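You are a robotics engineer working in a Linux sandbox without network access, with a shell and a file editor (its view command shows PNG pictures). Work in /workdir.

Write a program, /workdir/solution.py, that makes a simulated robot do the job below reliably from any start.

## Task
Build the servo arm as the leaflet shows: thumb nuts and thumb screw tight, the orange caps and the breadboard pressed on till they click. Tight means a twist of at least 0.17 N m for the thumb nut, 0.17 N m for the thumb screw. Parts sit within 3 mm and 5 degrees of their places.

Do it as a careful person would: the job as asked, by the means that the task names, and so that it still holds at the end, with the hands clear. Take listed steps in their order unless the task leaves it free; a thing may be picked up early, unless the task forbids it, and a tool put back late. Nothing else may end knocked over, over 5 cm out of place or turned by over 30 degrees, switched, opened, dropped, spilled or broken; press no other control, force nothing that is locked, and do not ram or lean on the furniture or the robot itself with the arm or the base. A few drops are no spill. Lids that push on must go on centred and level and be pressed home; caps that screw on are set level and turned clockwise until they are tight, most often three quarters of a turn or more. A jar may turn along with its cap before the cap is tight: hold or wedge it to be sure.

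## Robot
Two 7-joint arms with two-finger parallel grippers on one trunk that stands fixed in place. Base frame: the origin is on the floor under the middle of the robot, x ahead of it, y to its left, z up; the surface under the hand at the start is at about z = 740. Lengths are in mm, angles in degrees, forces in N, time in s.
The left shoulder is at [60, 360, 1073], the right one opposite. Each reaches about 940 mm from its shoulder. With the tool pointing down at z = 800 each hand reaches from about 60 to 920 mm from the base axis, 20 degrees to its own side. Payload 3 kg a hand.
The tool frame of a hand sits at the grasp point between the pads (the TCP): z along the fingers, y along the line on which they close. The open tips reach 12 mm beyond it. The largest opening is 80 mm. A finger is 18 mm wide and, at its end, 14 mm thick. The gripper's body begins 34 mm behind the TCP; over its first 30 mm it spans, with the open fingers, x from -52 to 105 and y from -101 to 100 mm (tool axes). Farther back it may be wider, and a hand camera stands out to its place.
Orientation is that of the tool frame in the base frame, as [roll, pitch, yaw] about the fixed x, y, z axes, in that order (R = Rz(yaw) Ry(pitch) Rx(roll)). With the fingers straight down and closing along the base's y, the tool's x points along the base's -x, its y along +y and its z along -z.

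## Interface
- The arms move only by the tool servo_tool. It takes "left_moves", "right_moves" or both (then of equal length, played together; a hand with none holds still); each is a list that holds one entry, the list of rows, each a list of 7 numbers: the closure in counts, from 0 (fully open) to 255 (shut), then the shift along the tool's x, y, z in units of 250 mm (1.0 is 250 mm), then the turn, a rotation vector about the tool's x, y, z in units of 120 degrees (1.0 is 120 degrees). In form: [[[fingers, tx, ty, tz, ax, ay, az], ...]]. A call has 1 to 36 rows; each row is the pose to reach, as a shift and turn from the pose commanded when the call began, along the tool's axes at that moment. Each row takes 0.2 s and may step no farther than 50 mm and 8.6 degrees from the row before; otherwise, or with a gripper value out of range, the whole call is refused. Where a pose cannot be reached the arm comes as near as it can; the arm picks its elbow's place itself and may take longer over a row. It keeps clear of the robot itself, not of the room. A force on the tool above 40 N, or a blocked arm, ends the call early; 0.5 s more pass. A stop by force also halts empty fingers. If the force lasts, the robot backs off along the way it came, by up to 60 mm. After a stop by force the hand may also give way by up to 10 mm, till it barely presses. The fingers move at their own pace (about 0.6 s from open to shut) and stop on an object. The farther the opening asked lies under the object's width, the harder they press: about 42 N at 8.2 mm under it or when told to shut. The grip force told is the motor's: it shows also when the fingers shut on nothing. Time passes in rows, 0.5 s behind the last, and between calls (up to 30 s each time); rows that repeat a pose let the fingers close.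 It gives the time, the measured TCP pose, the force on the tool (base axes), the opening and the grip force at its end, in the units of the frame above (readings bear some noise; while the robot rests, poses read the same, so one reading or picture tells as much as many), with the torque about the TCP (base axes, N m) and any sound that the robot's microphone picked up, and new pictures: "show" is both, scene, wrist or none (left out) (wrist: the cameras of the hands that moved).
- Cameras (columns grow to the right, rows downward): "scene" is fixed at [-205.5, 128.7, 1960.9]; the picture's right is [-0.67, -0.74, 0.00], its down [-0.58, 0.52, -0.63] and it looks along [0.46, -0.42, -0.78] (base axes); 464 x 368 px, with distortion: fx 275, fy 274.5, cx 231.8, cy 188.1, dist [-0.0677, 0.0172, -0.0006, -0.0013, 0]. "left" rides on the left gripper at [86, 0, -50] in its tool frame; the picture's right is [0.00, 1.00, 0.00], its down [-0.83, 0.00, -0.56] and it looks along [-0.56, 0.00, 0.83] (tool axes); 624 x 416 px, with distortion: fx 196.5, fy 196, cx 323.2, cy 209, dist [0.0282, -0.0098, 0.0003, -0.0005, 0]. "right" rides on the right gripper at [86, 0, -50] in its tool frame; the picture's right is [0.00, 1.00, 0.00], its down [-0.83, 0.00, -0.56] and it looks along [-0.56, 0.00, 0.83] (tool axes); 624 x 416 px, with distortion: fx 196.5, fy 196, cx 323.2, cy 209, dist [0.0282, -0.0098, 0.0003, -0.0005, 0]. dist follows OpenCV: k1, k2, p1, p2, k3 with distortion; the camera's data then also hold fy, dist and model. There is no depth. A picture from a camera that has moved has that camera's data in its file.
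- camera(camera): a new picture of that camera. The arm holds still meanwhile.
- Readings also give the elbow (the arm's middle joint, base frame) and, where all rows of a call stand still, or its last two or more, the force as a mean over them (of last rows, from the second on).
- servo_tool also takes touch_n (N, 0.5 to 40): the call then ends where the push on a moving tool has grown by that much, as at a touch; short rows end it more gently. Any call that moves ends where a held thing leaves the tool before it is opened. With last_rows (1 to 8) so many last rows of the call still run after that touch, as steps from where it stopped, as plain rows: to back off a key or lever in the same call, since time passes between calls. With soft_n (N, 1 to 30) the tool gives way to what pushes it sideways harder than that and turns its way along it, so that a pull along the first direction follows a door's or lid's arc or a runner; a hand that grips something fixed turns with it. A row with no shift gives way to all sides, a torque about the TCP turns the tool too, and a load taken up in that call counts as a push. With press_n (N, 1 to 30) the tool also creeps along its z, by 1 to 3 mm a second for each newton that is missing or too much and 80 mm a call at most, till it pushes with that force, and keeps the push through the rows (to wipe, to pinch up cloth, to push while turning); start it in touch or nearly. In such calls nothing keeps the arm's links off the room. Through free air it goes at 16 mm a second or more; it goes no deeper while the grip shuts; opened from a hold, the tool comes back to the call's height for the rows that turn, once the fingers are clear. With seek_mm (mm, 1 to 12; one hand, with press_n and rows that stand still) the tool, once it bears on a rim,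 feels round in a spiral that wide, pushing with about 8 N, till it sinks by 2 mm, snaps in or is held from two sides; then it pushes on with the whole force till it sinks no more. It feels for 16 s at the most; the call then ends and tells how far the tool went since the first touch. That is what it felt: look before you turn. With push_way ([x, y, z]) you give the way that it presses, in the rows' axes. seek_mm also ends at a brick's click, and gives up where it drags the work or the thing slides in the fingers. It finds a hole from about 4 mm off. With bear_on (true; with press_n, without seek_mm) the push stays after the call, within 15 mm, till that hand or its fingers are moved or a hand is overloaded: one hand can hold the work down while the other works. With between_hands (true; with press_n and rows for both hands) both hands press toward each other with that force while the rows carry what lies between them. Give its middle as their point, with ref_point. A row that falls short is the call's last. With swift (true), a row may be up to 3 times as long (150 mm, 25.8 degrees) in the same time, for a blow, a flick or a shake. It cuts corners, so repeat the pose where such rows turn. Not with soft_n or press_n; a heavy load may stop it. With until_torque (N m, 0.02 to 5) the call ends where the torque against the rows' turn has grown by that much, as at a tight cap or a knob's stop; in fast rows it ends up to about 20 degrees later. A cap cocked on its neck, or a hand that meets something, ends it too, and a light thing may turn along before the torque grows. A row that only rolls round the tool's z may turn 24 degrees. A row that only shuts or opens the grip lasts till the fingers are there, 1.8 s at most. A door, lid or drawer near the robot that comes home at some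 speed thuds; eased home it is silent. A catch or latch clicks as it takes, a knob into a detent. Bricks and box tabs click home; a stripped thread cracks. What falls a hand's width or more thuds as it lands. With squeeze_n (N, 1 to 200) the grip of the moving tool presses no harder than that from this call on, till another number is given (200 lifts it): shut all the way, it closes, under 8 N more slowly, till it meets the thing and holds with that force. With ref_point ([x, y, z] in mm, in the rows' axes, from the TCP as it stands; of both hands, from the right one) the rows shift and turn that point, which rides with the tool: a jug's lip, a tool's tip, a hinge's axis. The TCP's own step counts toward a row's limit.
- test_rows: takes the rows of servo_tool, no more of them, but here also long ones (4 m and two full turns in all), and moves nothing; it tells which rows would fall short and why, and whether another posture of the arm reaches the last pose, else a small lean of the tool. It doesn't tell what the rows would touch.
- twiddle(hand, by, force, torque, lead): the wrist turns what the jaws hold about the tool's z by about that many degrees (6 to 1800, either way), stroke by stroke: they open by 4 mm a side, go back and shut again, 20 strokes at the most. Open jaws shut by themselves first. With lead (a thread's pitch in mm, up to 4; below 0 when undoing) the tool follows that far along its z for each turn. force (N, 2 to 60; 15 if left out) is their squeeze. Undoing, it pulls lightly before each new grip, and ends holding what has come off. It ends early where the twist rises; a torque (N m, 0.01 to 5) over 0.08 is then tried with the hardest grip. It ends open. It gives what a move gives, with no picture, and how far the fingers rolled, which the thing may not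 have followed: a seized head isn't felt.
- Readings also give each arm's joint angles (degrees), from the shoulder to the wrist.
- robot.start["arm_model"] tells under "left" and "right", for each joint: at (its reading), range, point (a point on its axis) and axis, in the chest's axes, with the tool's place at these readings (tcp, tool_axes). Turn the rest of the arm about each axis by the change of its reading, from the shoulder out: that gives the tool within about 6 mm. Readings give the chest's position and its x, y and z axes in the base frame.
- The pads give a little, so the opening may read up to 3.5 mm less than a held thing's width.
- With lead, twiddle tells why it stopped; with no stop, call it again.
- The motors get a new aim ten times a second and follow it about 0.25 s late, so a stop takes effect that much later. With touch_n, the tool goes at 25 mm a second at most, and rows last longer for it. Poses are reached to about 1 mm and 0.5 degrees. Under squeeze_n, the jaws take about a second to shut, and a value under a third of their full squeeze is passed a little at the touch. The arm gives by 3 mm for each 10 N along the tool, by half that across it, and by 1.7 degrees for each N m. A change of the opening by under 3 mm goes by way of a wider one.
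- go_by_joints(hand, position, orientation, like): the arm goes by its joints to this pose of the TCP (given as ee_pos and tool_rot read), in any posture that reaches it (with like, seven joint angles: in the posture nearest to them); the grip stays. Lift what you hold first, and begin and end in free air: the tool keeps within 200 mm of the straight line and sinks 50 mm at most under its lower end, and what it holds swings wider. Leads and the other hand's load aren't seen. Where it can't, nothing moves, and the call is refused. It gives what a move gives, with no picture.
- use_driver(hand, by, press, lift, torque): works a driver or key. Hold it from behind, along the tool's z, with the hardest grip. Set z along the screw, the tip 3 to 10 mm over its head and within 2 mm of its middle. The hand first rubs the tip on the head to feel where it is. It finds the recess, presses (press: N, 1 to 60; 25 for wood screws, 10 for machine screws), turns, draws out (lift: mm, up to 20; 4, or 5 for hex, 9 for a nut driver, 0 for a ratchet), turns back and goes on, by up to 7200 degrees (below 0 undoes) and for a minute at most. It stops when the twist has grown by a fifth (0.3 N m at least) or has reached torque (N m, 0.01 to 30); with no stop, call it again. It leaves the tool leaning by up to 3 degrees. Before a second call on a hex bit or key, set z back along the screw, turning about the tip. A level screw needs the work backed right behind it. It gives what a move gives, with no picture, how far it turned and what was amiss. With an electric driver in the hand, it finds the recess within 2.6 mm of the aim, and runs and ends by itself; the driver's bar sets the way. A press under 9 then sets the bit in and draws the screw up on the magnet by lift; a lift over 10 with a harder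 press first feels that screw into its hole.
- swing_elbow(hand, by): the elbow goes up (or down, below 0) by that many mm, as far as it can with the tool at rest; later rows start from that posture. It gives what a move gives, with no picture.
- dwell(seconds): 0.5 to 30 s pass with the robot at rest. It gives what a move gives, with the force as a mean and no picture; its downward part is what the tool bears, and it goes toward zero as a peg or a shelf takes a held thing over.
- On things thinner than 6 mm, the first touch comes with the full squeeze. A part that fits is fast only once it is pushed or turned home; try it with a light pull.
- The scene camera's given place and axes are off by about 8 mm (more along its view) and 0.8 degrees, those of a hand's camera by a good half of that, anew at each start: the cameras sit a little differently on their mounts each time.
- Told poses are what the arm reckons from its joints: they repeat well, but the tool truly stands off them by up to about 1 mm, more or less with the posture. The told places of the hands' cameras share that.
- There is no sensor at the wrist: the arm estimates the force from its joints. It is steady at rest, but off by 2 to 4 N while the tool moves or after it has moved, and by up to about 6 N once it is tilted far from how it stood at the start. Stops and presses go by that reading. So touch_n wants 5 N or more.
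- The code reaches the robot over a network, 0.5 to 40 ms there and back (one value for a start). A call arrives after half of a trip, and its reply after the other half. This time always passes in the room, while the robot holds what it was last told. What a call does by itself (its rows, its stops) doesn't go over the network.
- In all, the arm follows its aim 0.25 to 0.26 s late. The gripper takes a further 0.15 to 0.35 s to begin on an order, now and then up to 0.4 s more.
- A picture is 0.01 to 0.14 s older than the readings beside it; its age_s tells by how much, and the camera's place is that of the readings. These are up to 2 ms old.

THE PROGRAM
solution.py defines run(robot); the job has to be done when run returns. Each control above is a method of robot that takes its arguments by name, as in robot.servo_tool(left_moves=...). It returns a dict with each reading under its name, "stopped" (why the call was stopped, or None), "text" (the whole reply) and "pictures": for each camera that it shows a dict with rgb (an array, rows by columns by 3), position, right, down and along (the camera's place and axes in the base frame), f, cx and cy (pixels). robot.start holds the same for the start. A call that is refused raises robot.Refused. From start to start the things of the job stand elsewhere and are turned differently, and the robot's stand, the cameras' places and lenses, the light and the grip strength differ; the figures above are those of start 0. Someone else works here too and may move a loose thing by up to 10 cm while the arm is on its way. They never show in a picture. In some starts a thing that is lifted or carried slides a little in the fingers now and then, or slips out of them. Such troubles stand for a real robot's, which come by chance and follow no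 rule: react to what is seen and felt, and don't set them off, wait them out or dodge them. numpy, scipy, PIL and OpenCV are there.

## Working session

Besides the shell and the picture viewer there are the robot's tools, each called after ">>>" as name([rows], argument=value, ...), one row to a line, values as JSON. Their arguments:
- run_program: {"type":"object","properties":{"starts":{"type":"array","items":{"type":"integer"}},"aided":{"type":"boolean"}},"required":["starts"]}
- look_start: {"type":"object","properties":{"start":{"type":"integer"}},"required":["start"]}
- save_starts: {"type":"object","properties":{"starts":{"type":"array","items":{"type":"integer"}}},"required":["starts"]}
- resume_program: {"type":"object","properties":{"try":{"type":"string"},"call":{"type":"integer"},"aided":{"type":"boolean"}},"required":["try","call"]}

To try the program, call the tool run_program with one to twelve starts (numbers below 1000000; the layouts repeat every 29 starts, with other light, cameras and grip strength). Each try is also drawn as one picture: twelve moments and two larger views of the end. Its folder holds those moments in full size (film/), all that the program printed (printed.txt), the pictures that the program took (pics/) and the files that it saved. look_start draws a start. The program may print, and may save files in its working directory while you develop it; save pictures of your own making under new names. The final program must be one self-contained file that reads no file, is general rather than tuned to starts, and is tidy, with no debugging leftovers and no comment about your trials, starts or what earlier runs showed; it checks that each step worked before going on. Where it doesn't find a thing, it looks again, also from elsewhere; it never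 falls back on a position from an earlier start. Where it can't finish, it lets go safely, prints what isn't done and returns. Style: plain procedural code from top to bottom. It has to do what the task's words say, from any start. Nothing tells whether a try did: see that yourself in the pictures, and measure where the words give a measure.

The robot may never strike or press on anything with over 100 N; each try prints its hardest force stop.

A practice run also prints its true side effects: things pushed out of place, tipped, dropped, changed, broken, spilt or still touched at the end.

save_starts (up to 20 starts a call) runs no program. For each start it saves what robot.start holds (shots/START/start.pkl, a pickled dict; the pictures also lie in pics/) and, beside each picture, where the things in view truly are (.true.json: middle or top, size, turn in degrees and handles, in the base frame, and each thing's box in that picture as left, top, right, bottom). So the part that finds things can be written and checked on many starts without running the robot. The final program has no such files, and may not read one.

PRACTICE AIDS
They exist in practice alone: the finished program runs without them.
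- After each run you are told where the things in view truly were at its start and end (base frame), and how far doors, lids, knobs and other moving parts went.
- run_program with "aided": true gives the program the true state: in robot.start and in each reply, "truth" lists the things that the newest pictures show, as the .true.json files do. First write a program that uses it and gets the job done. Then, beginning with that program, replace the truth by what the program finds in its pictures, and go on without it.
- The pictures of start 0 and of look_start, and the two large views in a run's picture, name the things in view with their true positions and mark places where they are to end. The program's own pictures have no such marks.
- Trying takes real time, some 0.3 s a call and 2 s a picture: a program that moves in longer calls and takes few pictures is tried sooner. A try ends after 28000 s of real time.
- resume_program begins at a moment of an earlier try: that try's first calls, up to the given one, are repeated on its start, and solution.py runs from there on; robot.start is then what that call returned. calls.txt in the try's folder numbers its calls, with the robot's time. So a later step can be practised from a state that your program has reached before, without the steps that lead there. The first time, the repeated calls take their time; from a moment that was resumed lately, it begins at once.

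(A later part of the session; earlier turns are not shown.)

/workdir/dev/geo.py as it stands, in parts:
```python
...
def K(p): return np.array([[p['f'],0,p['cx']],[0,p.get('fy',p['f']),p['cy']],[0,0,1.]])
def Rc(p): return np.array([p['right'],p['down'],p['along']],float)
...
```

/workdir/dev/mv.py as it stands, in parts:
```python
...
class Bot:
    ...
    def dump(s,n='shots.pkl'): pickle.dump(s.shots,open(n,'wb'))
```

View /workdir/view/s0.png

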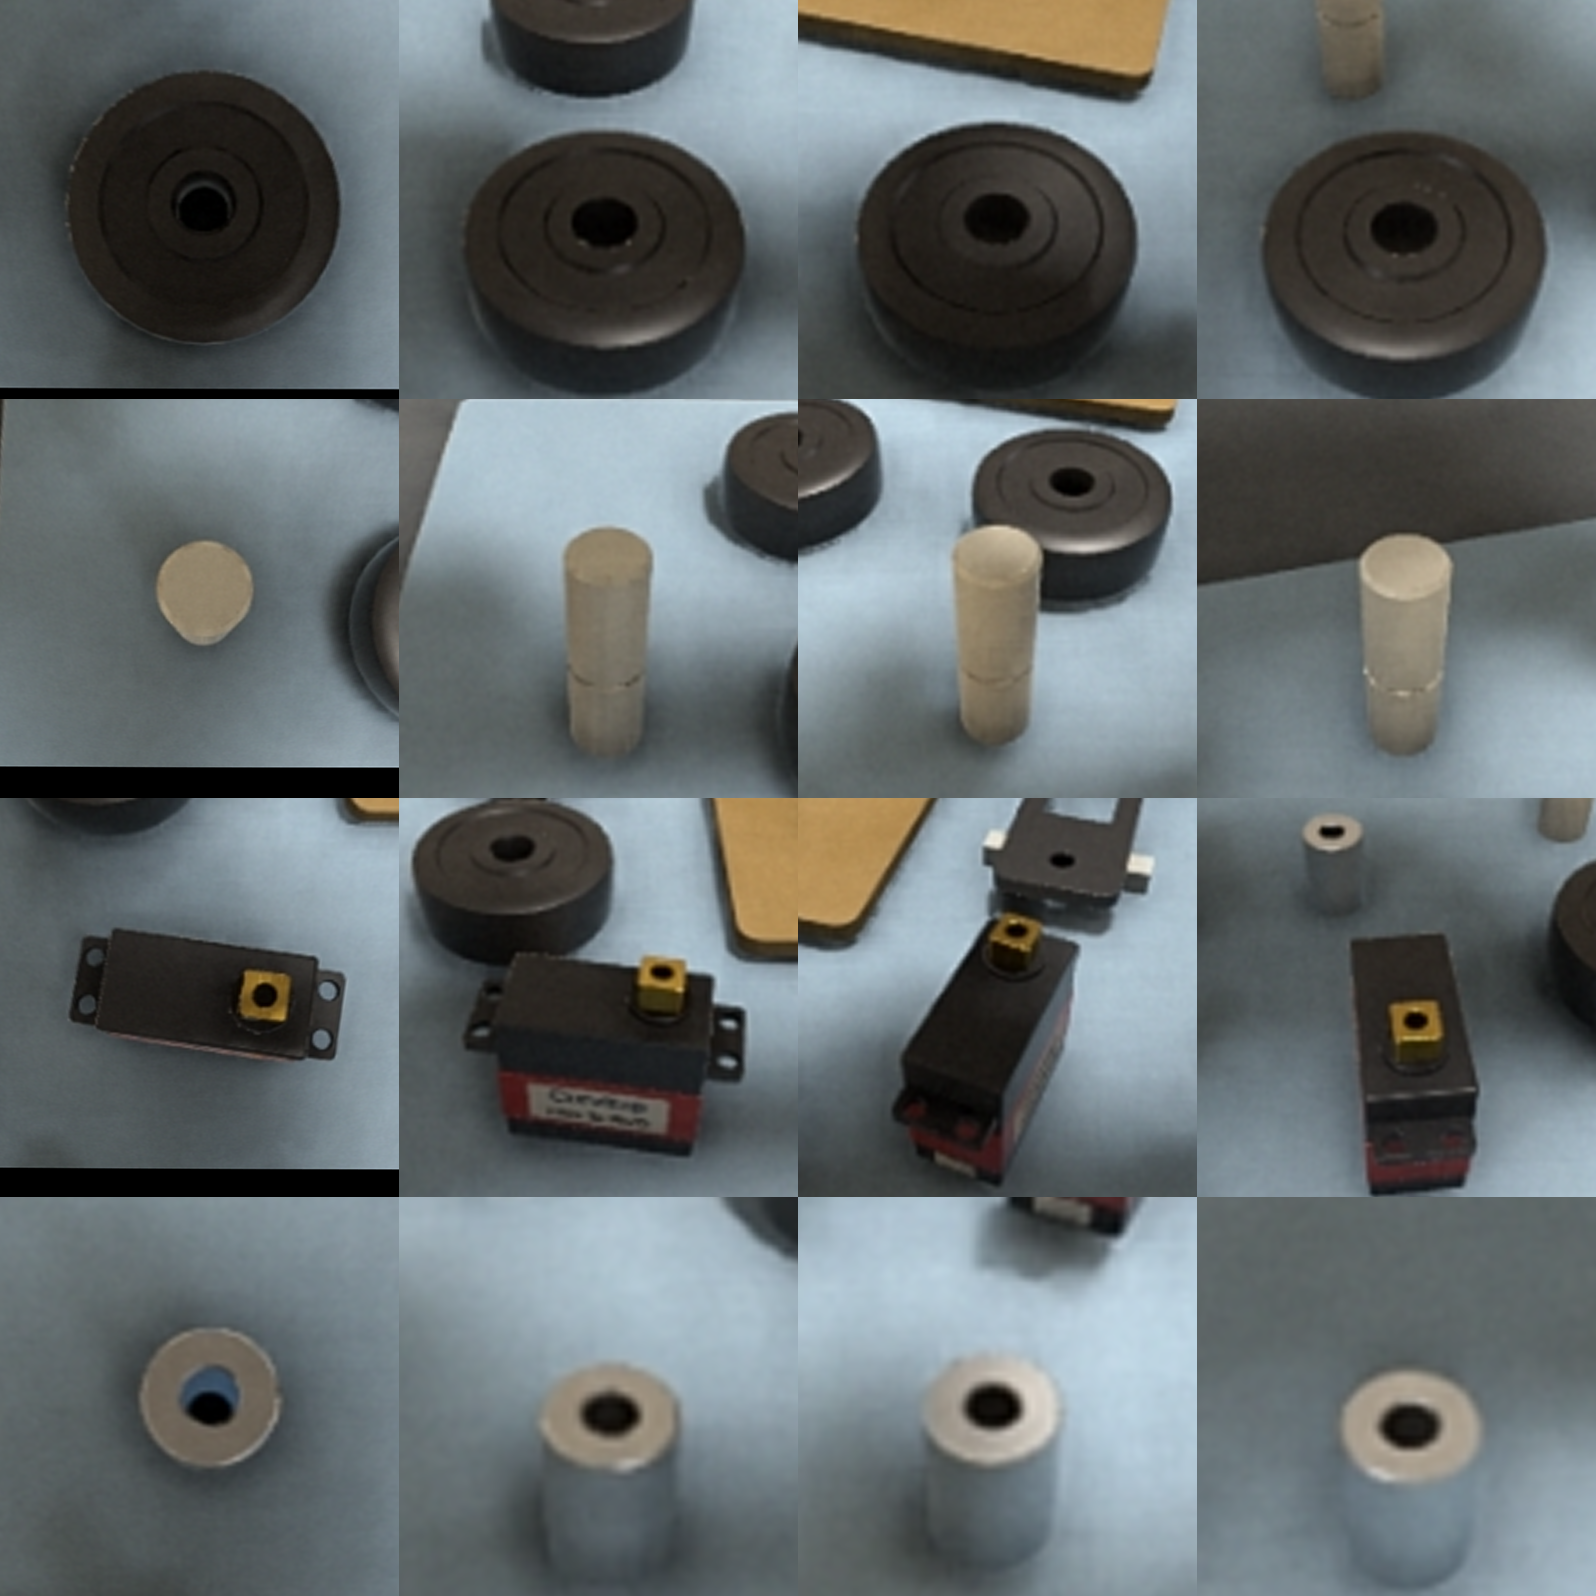

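View /workdir/view/s1.png

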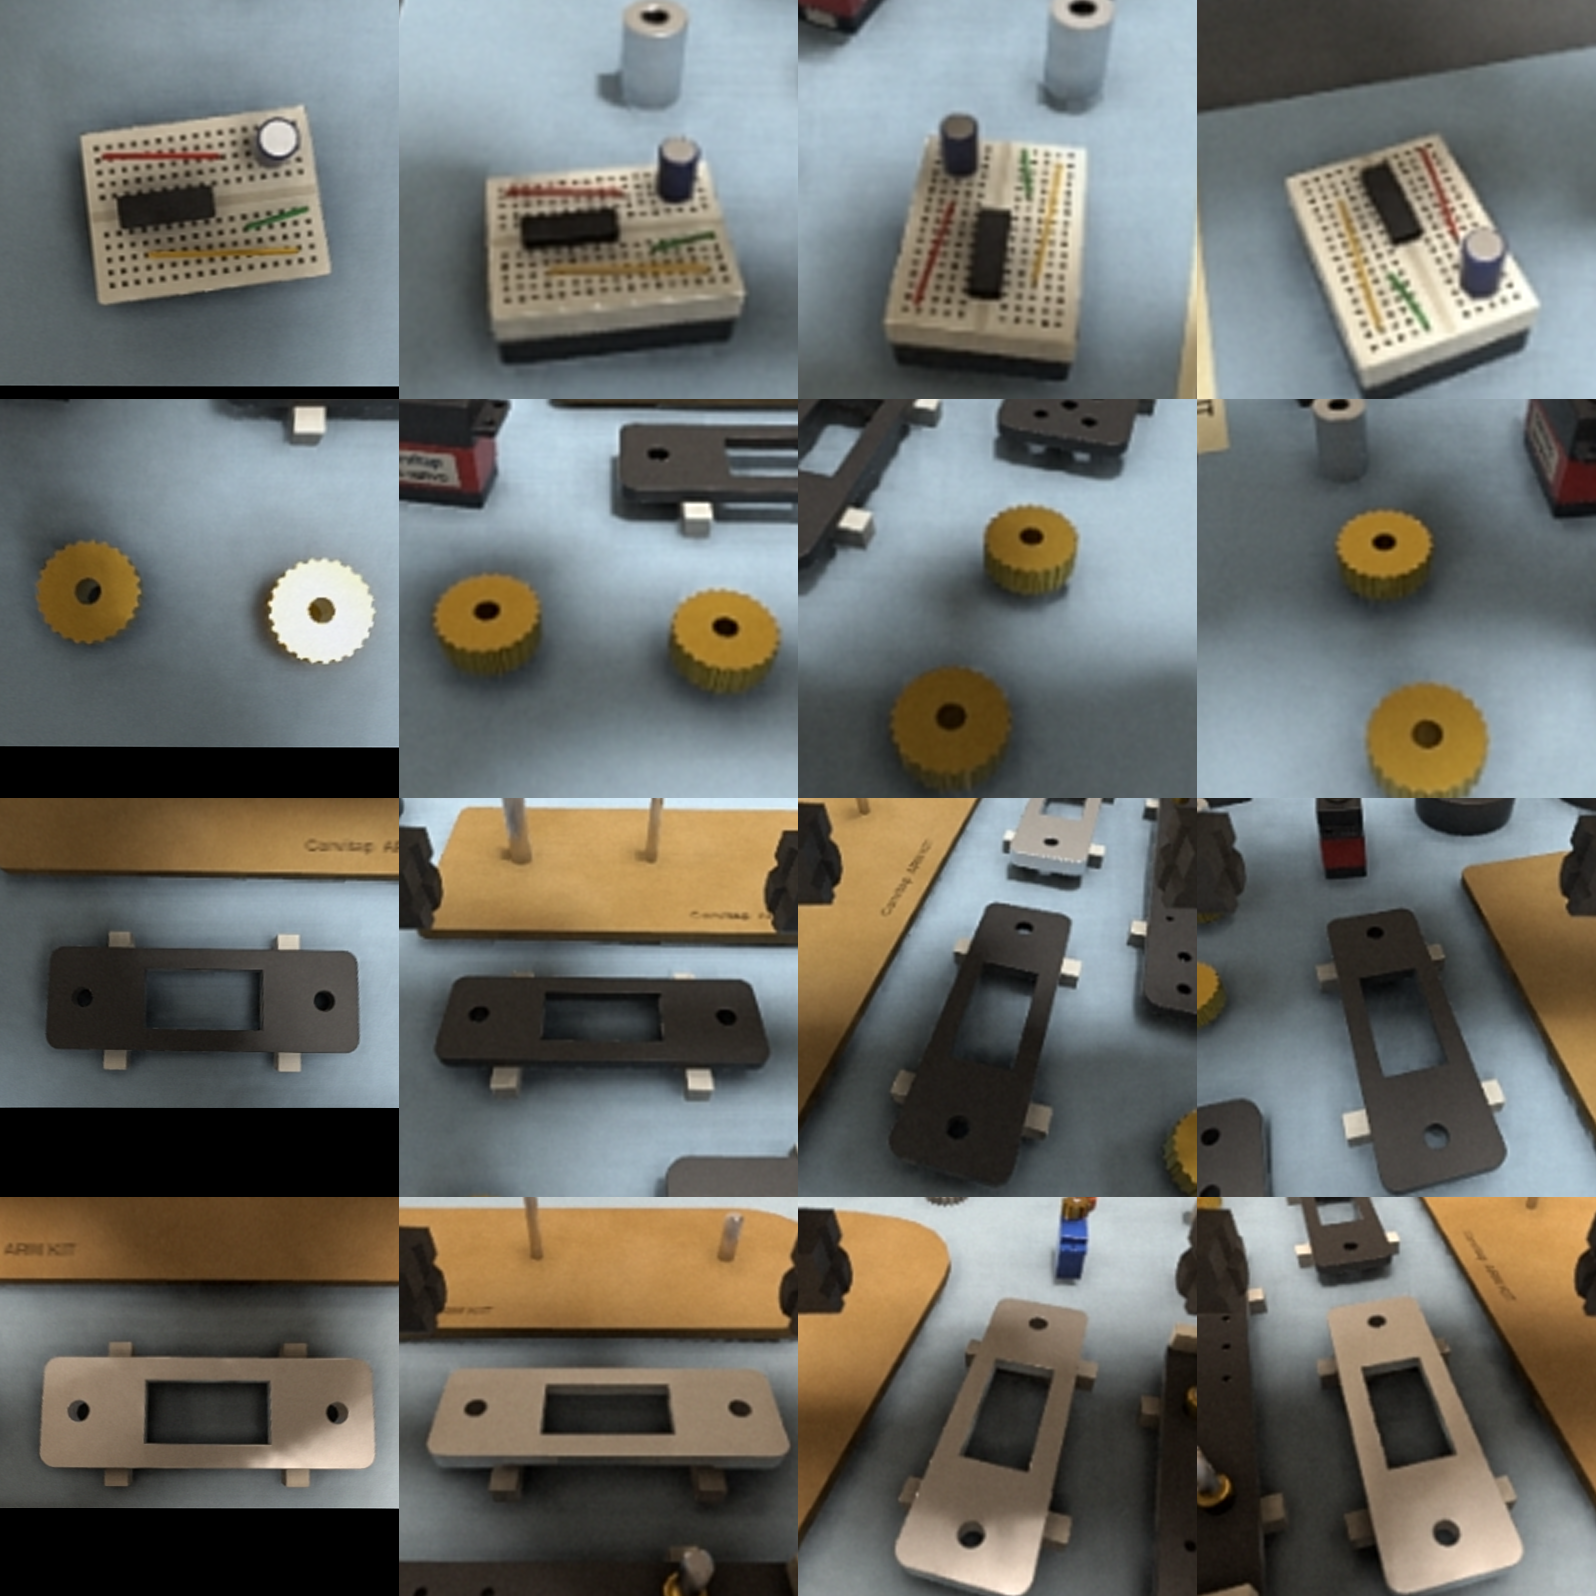

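View /workdir/view/s2.png

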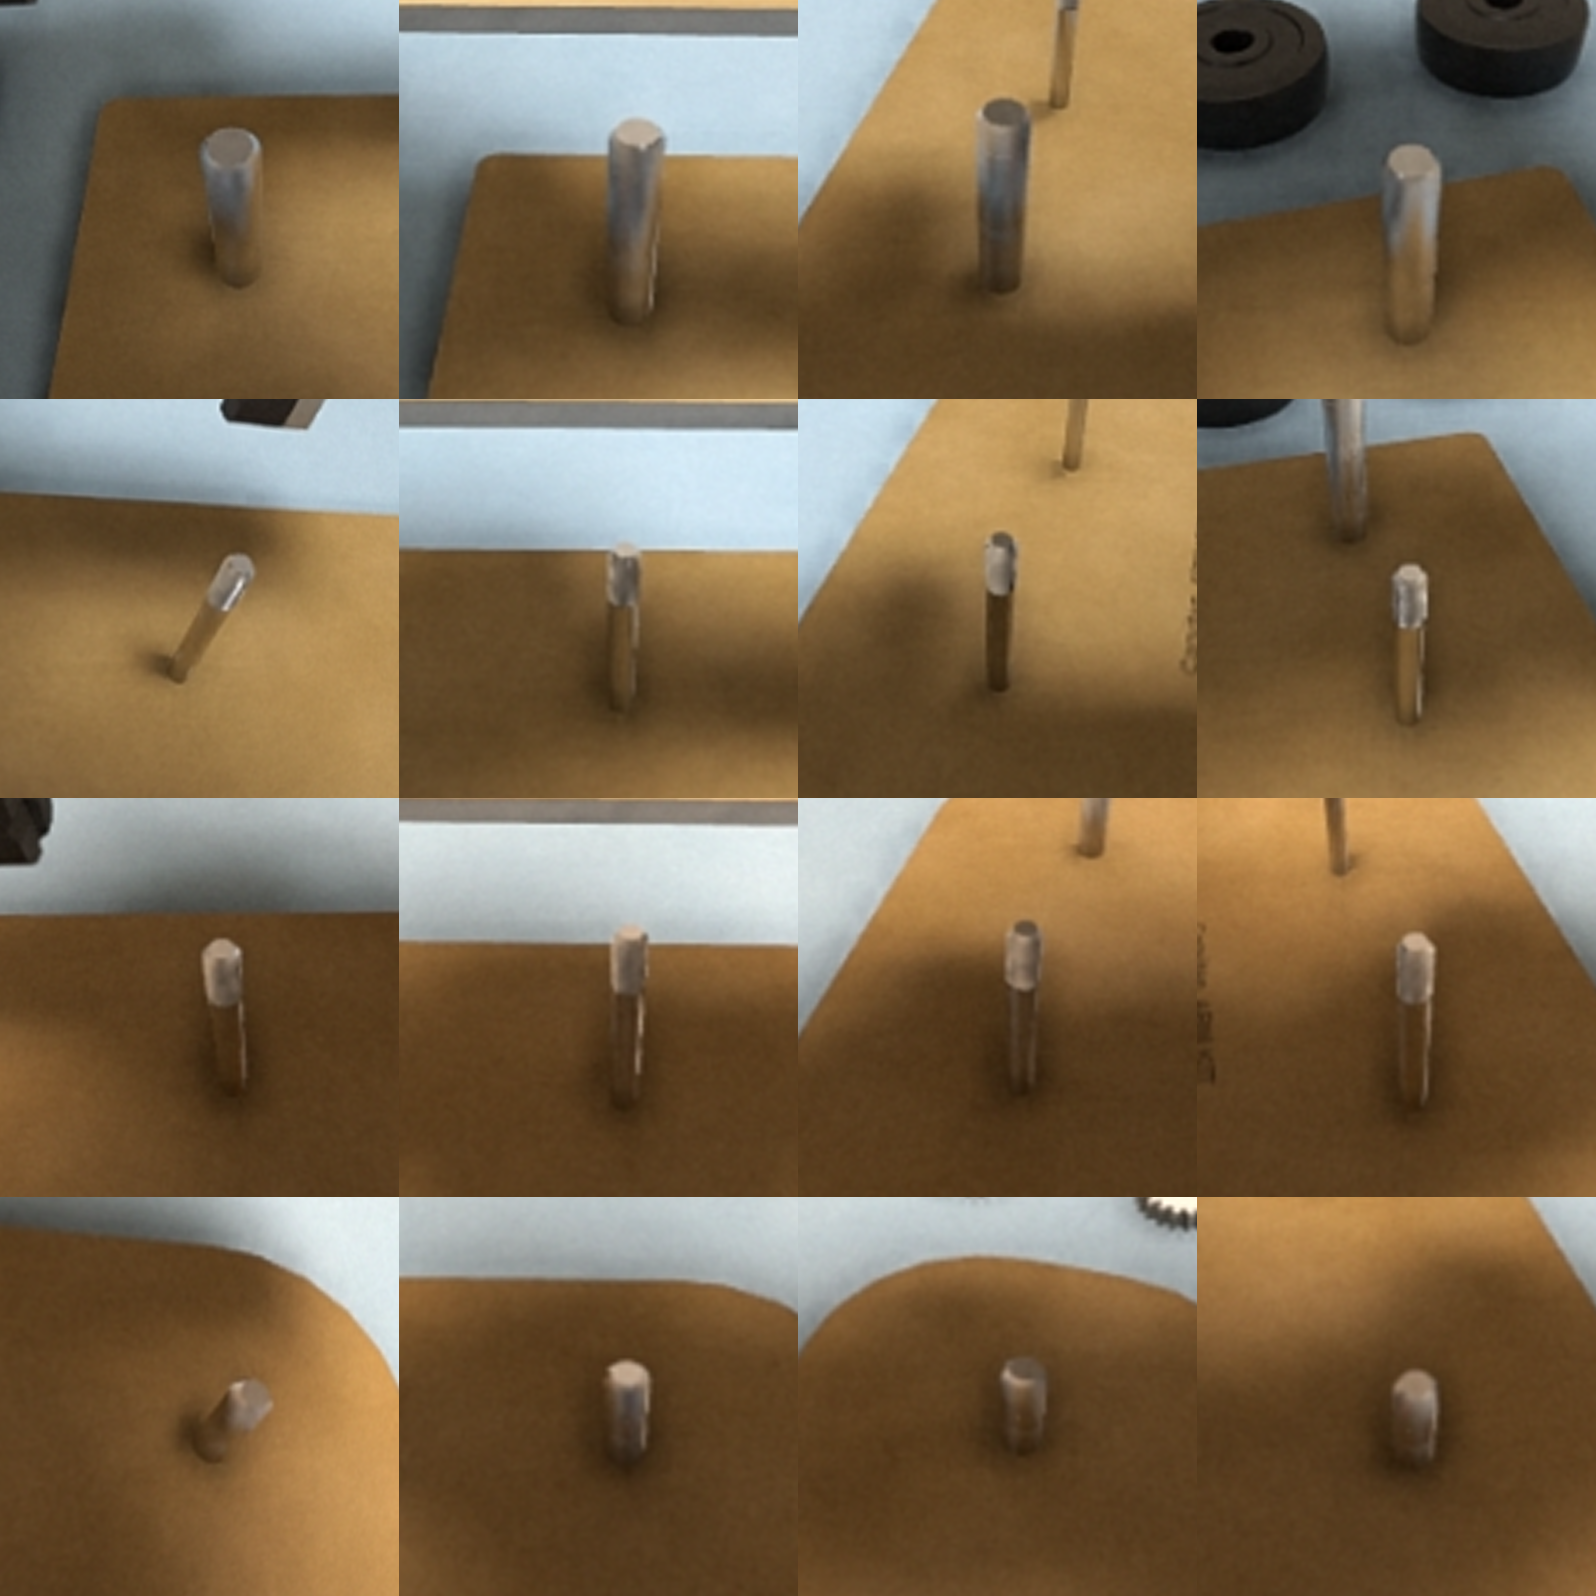

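View /workdir/view/s3.png

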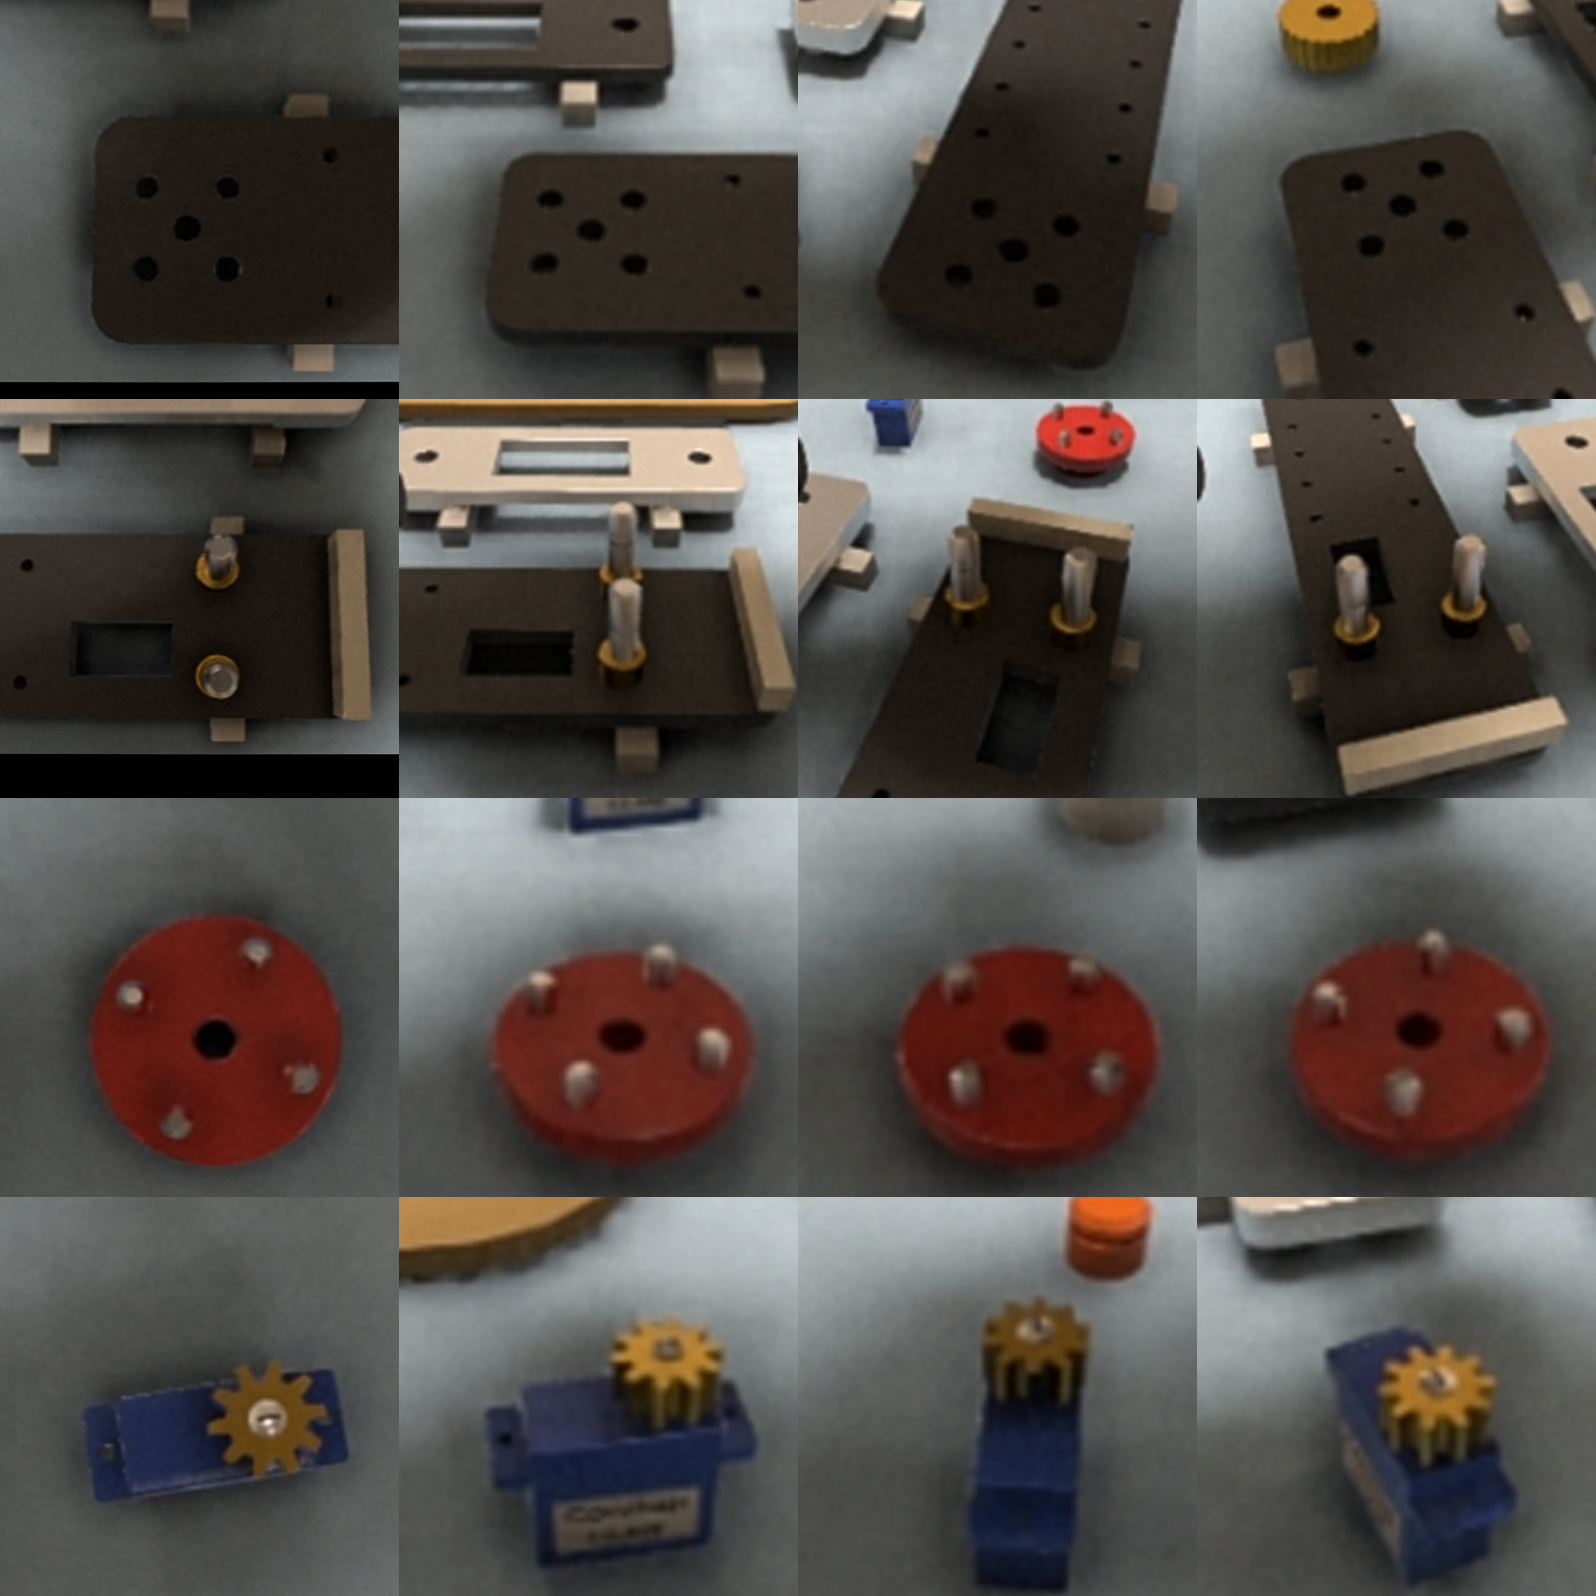

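View /workdir/view/s4.png

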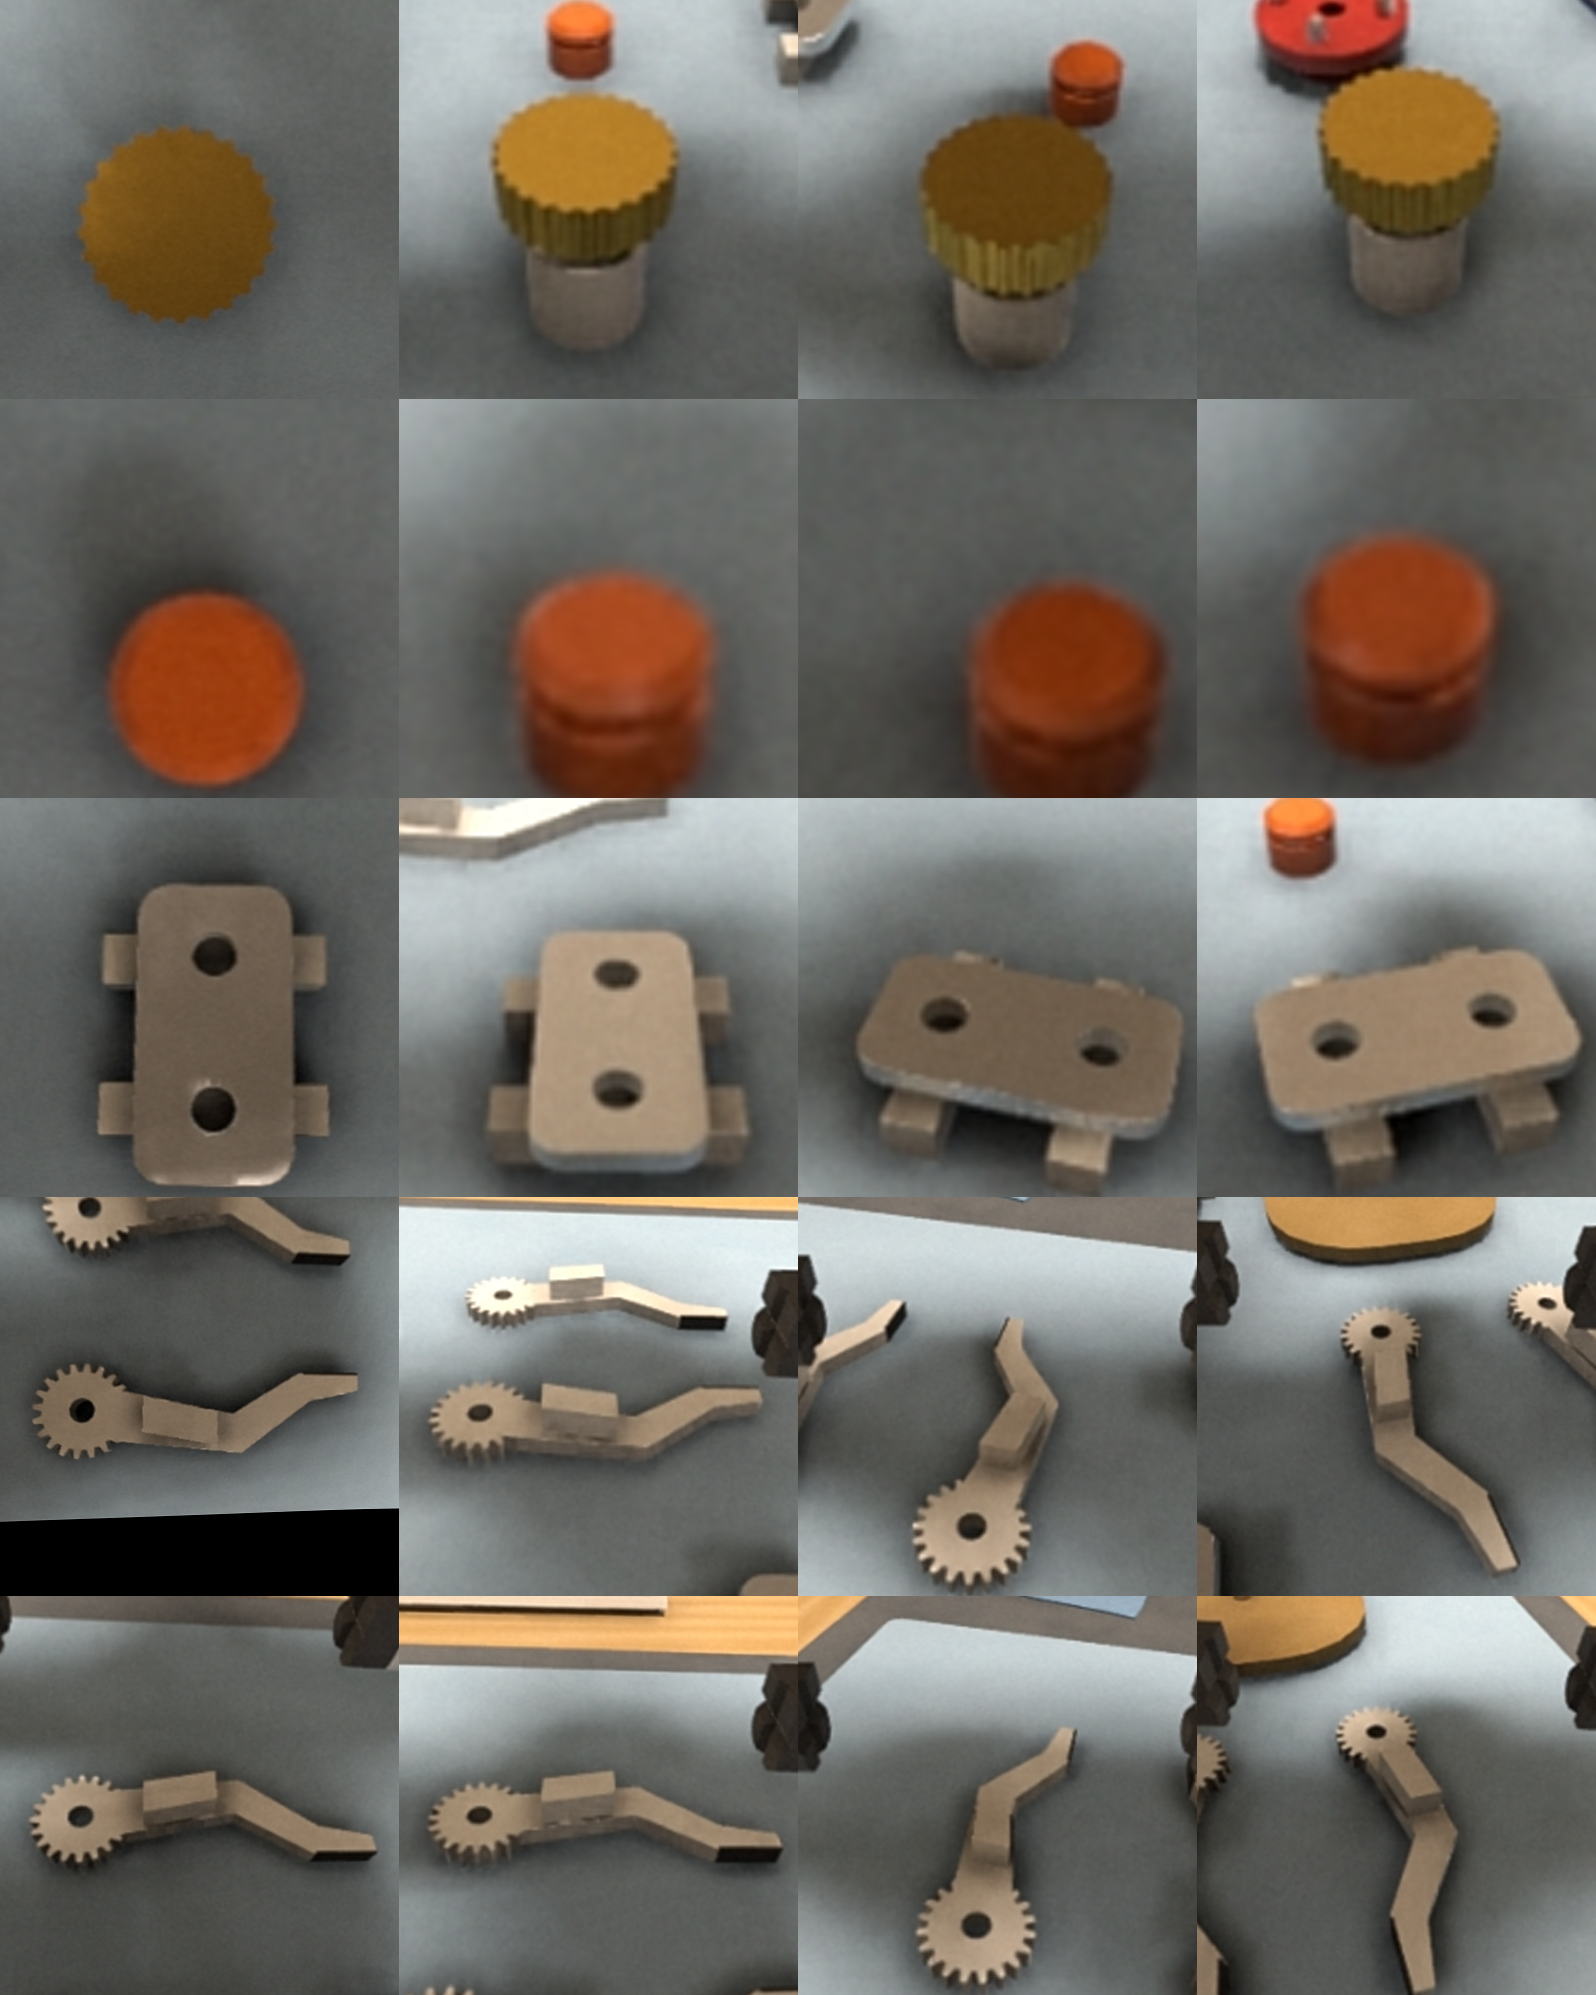

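```bash
cd /workdir && cat > /tmp/a.py <<'E'
import sys; sys.path.insert(0,'dev')
from geo import *; from mv import *
np.set_printoptions(precision=2,suppress=True,linewidth=200)
for s in range(0,12):
    d=pickle.load(open(f'shots/{s}/start.pkl','rb'))
    for h in ('left','right'):
        p=d['pictures'][h]; R=rot(d[h+'_tool_rot'])
        print(s,h[0],R.T@(p['position']-d[h+'_ee_pos']),100*R.T@p['along'],100*R.T@p['right'],p['f'],p['fy'],p['cx'],p['cy'],p['dist'][:2]*100,p['rgb'].shape,p['age_s'])
S=pickle.load(open('runs/006_start0/shots.pkl','rb'))
for p in S[::8]:
    R=p['R']; print(p['cam'],p['tag'],R.T@(p['position']-p['tcp']),100*R.T@p['along'],100*R.T@p['right'],p['age_s'])
T={}
for p in S:
    for t in p['truth']: T[(t['name'],tuple(t['centre']))]=t
for k,t in T.items():
    if t['name'] in ('thumb screw','controller breadboard') or 'cap' in t['name'] or 'nut' in t['name'] or len(t)>6: print(t)
print(set(k[0] for k in T))
E
python3 /tmp/a.py
```

```text
0 l [ 85.4  -1.2 -49.5] [-56.28   0.03  82.66] [  0.08 100.     0.03] 196.5 196.0 323.2 209.0 [ 2.82 -0.98] (416, 624, 3) 0.024
0 r [ 86.4   -0.54 -50.3 ] [-56.2    0.08  82.71] [  0.14 100.    -0.  ] 196.5 196.0 323.2 209.0 [ 2.82 -0.98] (416, 624, 3) 0.021
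1 l [ 86.8  -1.5 -49.2] [-56.23   0.    82.69] [ -0.05 100.    -0.03] 196.5 196.0 323.2 209.0 [ 2.82 -0.98] (416, 624, 3) 0.137
1 r [ 86.79   0.05 -49.95] [-56.23  -0.02  82.69] [  0.   100.     0.04] 196.5 196.0 323.2 209.0 [ 2.82 -0.98] (416, 624, 3) 0.11
2 l [ 87.2   -0.93 -49.1 ] [-56.32   0.11  82.64] [  0.01 100.    -0.13] 196.5 196.0 323.2 209.0 [ 2.82 -0.98] (416, 624, 3) 0.047
2 r [ 86.91   0.26 -50.05] [-56.19   0.11  82.73] [ -0.01 100.    -0.13] 196.5 196.0 323.2 209.0 [ 2.82 -0.98] (416, 624, 3) 0.025
3 l [ 84.59  -0.9  -48.85] [-56.28   0.12  82.65] [  0.14 100.    -0.06] 196.5 196.0 323.2 209.0 [ 2.82 -0.98] (416, 624, 3) 0.046
3 r [ 86.5  -0.5 -50. ] [-56.3    0.01  82.65] [ -0.02 100.    -0.01] 196.5 196.0 323.2 209.0 [ 2.82 -0.98] (416, 624, 3) 0.054
4 l [ 87.    0.4 -49.7] [-56.16  -0.04  82.74] [  0.08 100.     0.11] 196.5 196.0 323.2 209.0 [ 2.82 -0.98] (416, 624, 3) 0.024
4 r [ 86.3   0.4 -50.3] [-56.15  -0.05  82.75] [  0.06 100.     0.1 ] 196.5 196.0 323.2 209.0 [ 2.82 -0.98] (416, 624, 3) 0.05
5 l [ 85.    1.5 -49.2] [-56.25   0.09  82.69] [  0.06 100.    -0.06] 196.5 196.0 323.2 209.0 [ 2.82 -0.98] (416, 624, 3) 0.025
5 r [ 85.6  -0.2 -49.9] [-56.22   0.05  82.7 ] [  0.04 100.    -0.02] 196.5 196.0 323.2 209.0 [ 2.82 -0.98] (416, 624, 3) 0.054
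6 l [ 87.    -0.95 -49.3 ] [-56.23  -0.1   82.7 ] [ -0.11 100.     0.05] 196.5 196.0 323.2 209.0 [ 2.82 -0.98] (416, 624, 3) 0.021
6 r [ 86.8    0.35 -50.3 ] [-56.19  -0.09  82.72] [ -0.14 100.     0.01] 196.5 196.0 323.2 209.0 [ 2.82 -0.98] (416, 624, 3) 0.024
7 l [ 84.98  -1.05 -49.25] [-56.25   0.16  82.67] [  0.1  100.    -0.12] 196.5 196.0 323.2 209.0 [ 2.82 -0.98] (416, 624, 3) 0.04
7 r [ 86.31  -0.5  -49.95] [-56.29   0.08  82.66] [  0.06 100.    -0.05] 196.5 196.0 323.2 209.0 [ 2.82 -0.98] (416, 624, 3) 0.029
8 l [ 86.9    0.65 -49.8 ] [-56.2    0.06  82.71] [  0.11 100.    -0.  ] 196.5 196.0 323.2 209.0 [ 2.82 -0.98] (416, 624, 3) 0.075
8 r [ 85.99   0.2  -50.15] [-56.29   0.07  82.65] [  0.06 100.    -0.04] 196.5 196.0 323.2 209.0 [ 2.82 -0.98] (416, 624, 3) 0.084
9 l [ 85.09  -0.65 -49.55] [-56.23   0.17  82.69] [  0.03 100.    -0.18] 196.5 196.0 323.2 209.0 [ 2.82 -0.98] (416, 624, 3) 0.026
9 r [ 86.2   -0.55 -50.  ] [-56.2    0.19  82.71] [  0.08 100.    -0.17] 196.5 196.0 323.2 209.0 [ 2.82 -0.98] (416, 624, 3) 0.032
10 l [ 86.9  -0.9 -49.7] [-56.23   0.07  82.69] [ -0.07 100.    -0.13] 196.5 196.0 323.2 209.0 [ 2.82 -0.98] (416, 624, 3) 0.051
10 r [ 86.6   0.1 -50.4] [-56.3    0.06  82.64] [ -0.1  100.    -0.14] 196.5 196.0 323.2 209.0 [ 2.82 -0.98] (416, 624, 3) 0.025
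11 l [ 85.3   -0.65 -49.6 ] [-56.33  -0.05  82.63] [ -0.1  100.    -0.02] 196.5 196.0 323.2 209.0 [ 2.82 -0.98] (416, 624, 3) 0.087
11 r [ 86.5  -0.6 -50.1] [-56.24  -0.04  82.69] [ -0.06 100.     0.01] 196.5 196.0 323.2 209.0 [ 2.82 -0.98] (416, 624, 3) 0.104
left cw_top [ 85.29  -1.   -49.45] [-56.22   0.03  82.69] [  0.05 100.    -0.01] 0.046
left pan_top [ 85.14  -1.3  -49.65] [-56.22   0.05  82.71] [  0.08 100.    -0.02] 0.022
left bread_top [ 85.57  -1.17 -49.2 ] [-56.34   0.14  82.61] [  0.1 100.   -0.1] 0.033
left mount_top [ 85.11  -0.99 -49.3 ] [-56.21   0.07  82.7 ] [  0.13 100.    -0.  ] 0.039
left stud1_top [ 85.2   -1.01 -49.2 ] [-56.37   0.07  82.59] [  0.13 100.     0.  ] 0.022
right stud2_top [ 86.69  -0.49 -50.05] [-56.32   0.08  82.62] [  0.14 100.    -0.  ] 0.027
right boomL_top [ 86.2   -0.44 -50.  ] [-56.25   0.01  82.69] [  0.01 100.     0.01] 0.016
right horn_top [ 86.56  -0.29 -50.05] [-56.3    0.03  82.64] [  0.05 100.    -0.  ] 0.033
right screw_top [ 86.73  -0.29 -50.2 ] [-56.29   0.1   82.65] [  0.14 100.    -0.02] 0.023
right cover_top [ 86.58  -0.32 -50.  ] [-56.31  -0.04  82.63] [  0.01 100.     0.06] 0.036
right fingL_top [ 86.3  -0.7 -50.1] [-56.33   0.15  82.62] [  0.17 100.    -0.07] 0.018
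{'name': 'thumb nut', 'centre': [618.0, 90.0, 756.0], 'size': [25.0, 25.0, 14.0], 'yaw': -90.0, 'tilt': 0, 'foot_top_z': [749.0, 763.0]}
{'name': 'thumb nut', 'centre': [622.0, 146.0, 756.0], 'size': [25.0, 25.0, 14.0], 'yaw': -90.0, 'tilt': 0, 'foot_top_z': [749.0, 763.0]}
{'claw cover', 'glide post', 'silver servo clamp', 'arm boom', 'right claw finger', 'left claw finger', 'counterweight', 'pan servo', 'fibreboard arm base', 'thumb nut', 'black servo mount', 'spacer sleeve', 'claw servo', 'servo horn'}
```

```bash
cd /workdir && cat > dev/ba.py <<'E'
import sys; sys.path.insert(0,'/workdir/dev')
from geo import *; from mv import *
from scipy.optimize import least_squares
np.set_printoptions(precision=2,suppress=True,linewidth=200)
MASK=np.ones((416,624),np.uint8)*255
cv2.fillPoly(MASK,[np.array([[60,416],[60,360],[190,245],[265,245],[265,325],[190,365],[450,365],[380,325],[380,245],[450,245],[570,360],[624,360],[624,416]]),np.array([[0,350],[624,350],[624,416],[0,416]])],0)
def corrected(p,x):
    q=dict(p); R=Rc(p); 
    q['position']=p['position']+R.T@x[:3]
    R2=Rot.from_rotvec(np.radians(x[3:6])).as_matrix().T@R
    q['right'],q['down'],q['along']=R2
    return q
def matches(S):
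    sift=cv2.SIFT_create(contrastThreshold=0.015); F=[]
    for p in S:
        g=cv2.resize(cv2.cvtColor(p['rgb'],cv2.COLOR_RGB2GRAY),None,fx=2,fy=2,interpolation=cv2.INTER_CUBIC)
        k,d=sift.detectAndCompute(g,cv2.resize(MASK,None,fx=2,fy=2))
        uv=(np.array([a.pt for a in k])-0.25+0.5)/2-0.5
        n=cv2.undistortPoints(uv.reshape(-1,1,2),K(p),p['dist']).reshape(-1,2)
        F.append((np.c_[n,np.ones(len(n))],d))
    M=[]; bf=cv2.BFMatcher()
    for i in range(len(S)):
        for j in range(i+1,len(S)):
            if np.linalg.norm(S[i]['tcp']-S[j]['tcp'])>160: continue
            m=[(a.queryIdx,a.trainIdx) for a,b in bf.knnMatch(F[i][1],F[j][1],k=2) if a.distance<0.7*b.distance]
            for a,b in m: M.append((i,j,*F[i][0][a],*F[j][0][b]))
    return np.array(M)
def res(S,M,x,full=False):
    Q=[corrected(p,x) for p in S]
    P=np.array([q['position'] for q in Q]); R=np.array([Rc(q) for q in Q])
    i=M[:,0].astype(int); j=M[:,1].astype(int)
    a=np.einsum('ni,nij->nj',M[:,2:5],R[i]); b=np.einsum('ni,nij->nj',M[:,5:8],R[j])
    a/=np.linalg.norm(a,axis=1,keepdims=True); b/=np.linalg.norm(b,axis=1,keepdims=True)
    t=P[j]-P[i]; n=np.cross(a,b); nn=np.linalg.norm(n,axis=1)
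    e=(t*n).sum(1)/nn
    s=(np.cross(t,b)*n).sum(1)/nn**2; u=(np.cross(t,a)*n).sum(1)/nn**2
    X=P[i]+a*s[:,None]
    if full: return e,s,u,X,nn
    return e/(np.hypot(s,u)/200+0.3)
if __name__=='__main__':
    SS=pickle.load(open(sys.argv[1],'rb')); out={}
    for h in ('left','right'):
        S=[p for p in SS if p['cam']==h]
        M=matches(S); e,s,u,X,nn=res(S,M,np.zeros(6),True)
        ok=(abs(e)<12)&(s>30)&(u>30)&(s<350)&(X[:,2]>725)&(X[:,2]<815)&(nn>0.15); M=M[ok]
        r=least_squares(lambda x:res(S,M,x),np.zeros(6),loss='cauchy',f_scale=0.5)
        print(h,len(M),r.x,np.median(abs(r.fun)),np.median(abs(res(S,M,np.zeros(6)))), np.sqrt(np.diag(np.linalg.inv(r.jac.T@r.jac)))*0.5)
        q=corrected(S[0],r.x); print(S[0]['R'].T@(q['position']-S[0]['tcp']),100*S[0]['R'].T@q['along'],100*S[0]['R'].T@q['right'])
        out[h]=r.x
    pickle.dump(out,open(sys.argv[1][:-4]+'_he.pkl','wb'))
E
time python3 dev/ba.py runs/006_start0/shots.pkl
```

```text
left 3808 [ 0.23 -5.01  7.09 -0.48 -0.12 -0.59] 0.2458934403773393 0.5571421294202914 [0.07 2.4  3.51 0.03 0.02 0.02]
[ 85.45  -0.77 -40.77] [-56.91  -0.17  82.22] [ 0.78 99.99  0.74]
right 3335 [ 3.09  6.24 -1.19  0.29  0.02 -0.3 ] 0.46916083647666357 0.988887316383579 [0.09 4.44 6.54 0.03 0.03 0.03]
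[ 81.99   2.77 -54.5 ] [-55.93   0.09  82.9 ] [  0.5  100.     0.22]
real	0m25.428s
user	0m39.812s
sys	0m1.826s
```

```bash
cd /workdir && cat > /tmp/a.py <<'E'
import sys; sys.path.insert(0,'dev')
from ba import *
SS=pickle.load(open('runs/006_start0/shots.pkl','rb')); HE=pickle.load(open('runs/006_start0/shots_he.pkl','rb'))
out=[]
for h,(cx,cy,lx,ly,z) in (('left',(690,60,20,56,762)),('right',(690,-80,20,56,765))):
    S=[p for p in SS if p['cam']==h]
    M=matches(S); e,s,u,X,nn=res(S,M,HE[h],True)
    ok=(abs(e)<1)&(s>30)&(u>30)&(s<220)&(nn>0.3)&(X[:,2]>725)&(X[:,2]<815)
    for nm,(cx,cy,lx,ly) in dict(mount=(690,60,17,53),clamp=(690,-80,17,53),boom=(620,-10,20,50),base=(790,-25,45,150)).items():
        k=ok&(abs(X[:,0]-cx)<lx)&(abs(X[:,1]-cy)<ly)
        if k.sum()>5: print(h,nm,k.sum(),np.percentile(X[k,2],[10,30,50,70,90]))
E
python3 /tmp/a.py
```

```text
left mount 36 [739.7  742.28 743.56 744.   765.12]
left boom 6 [743.51 743.72 743.92 745.36 754.78]
left base 128 [739.26 739.64 739.87 740.19 740.95]
right clamp 35 [745.67 764.26 765.31 770.79 790.25]
right boom 12 [762.61 762.98 763.45 763.82 775.8 ]
right base 135 [759.08 759.33 759.47 759.65 779.27]
```

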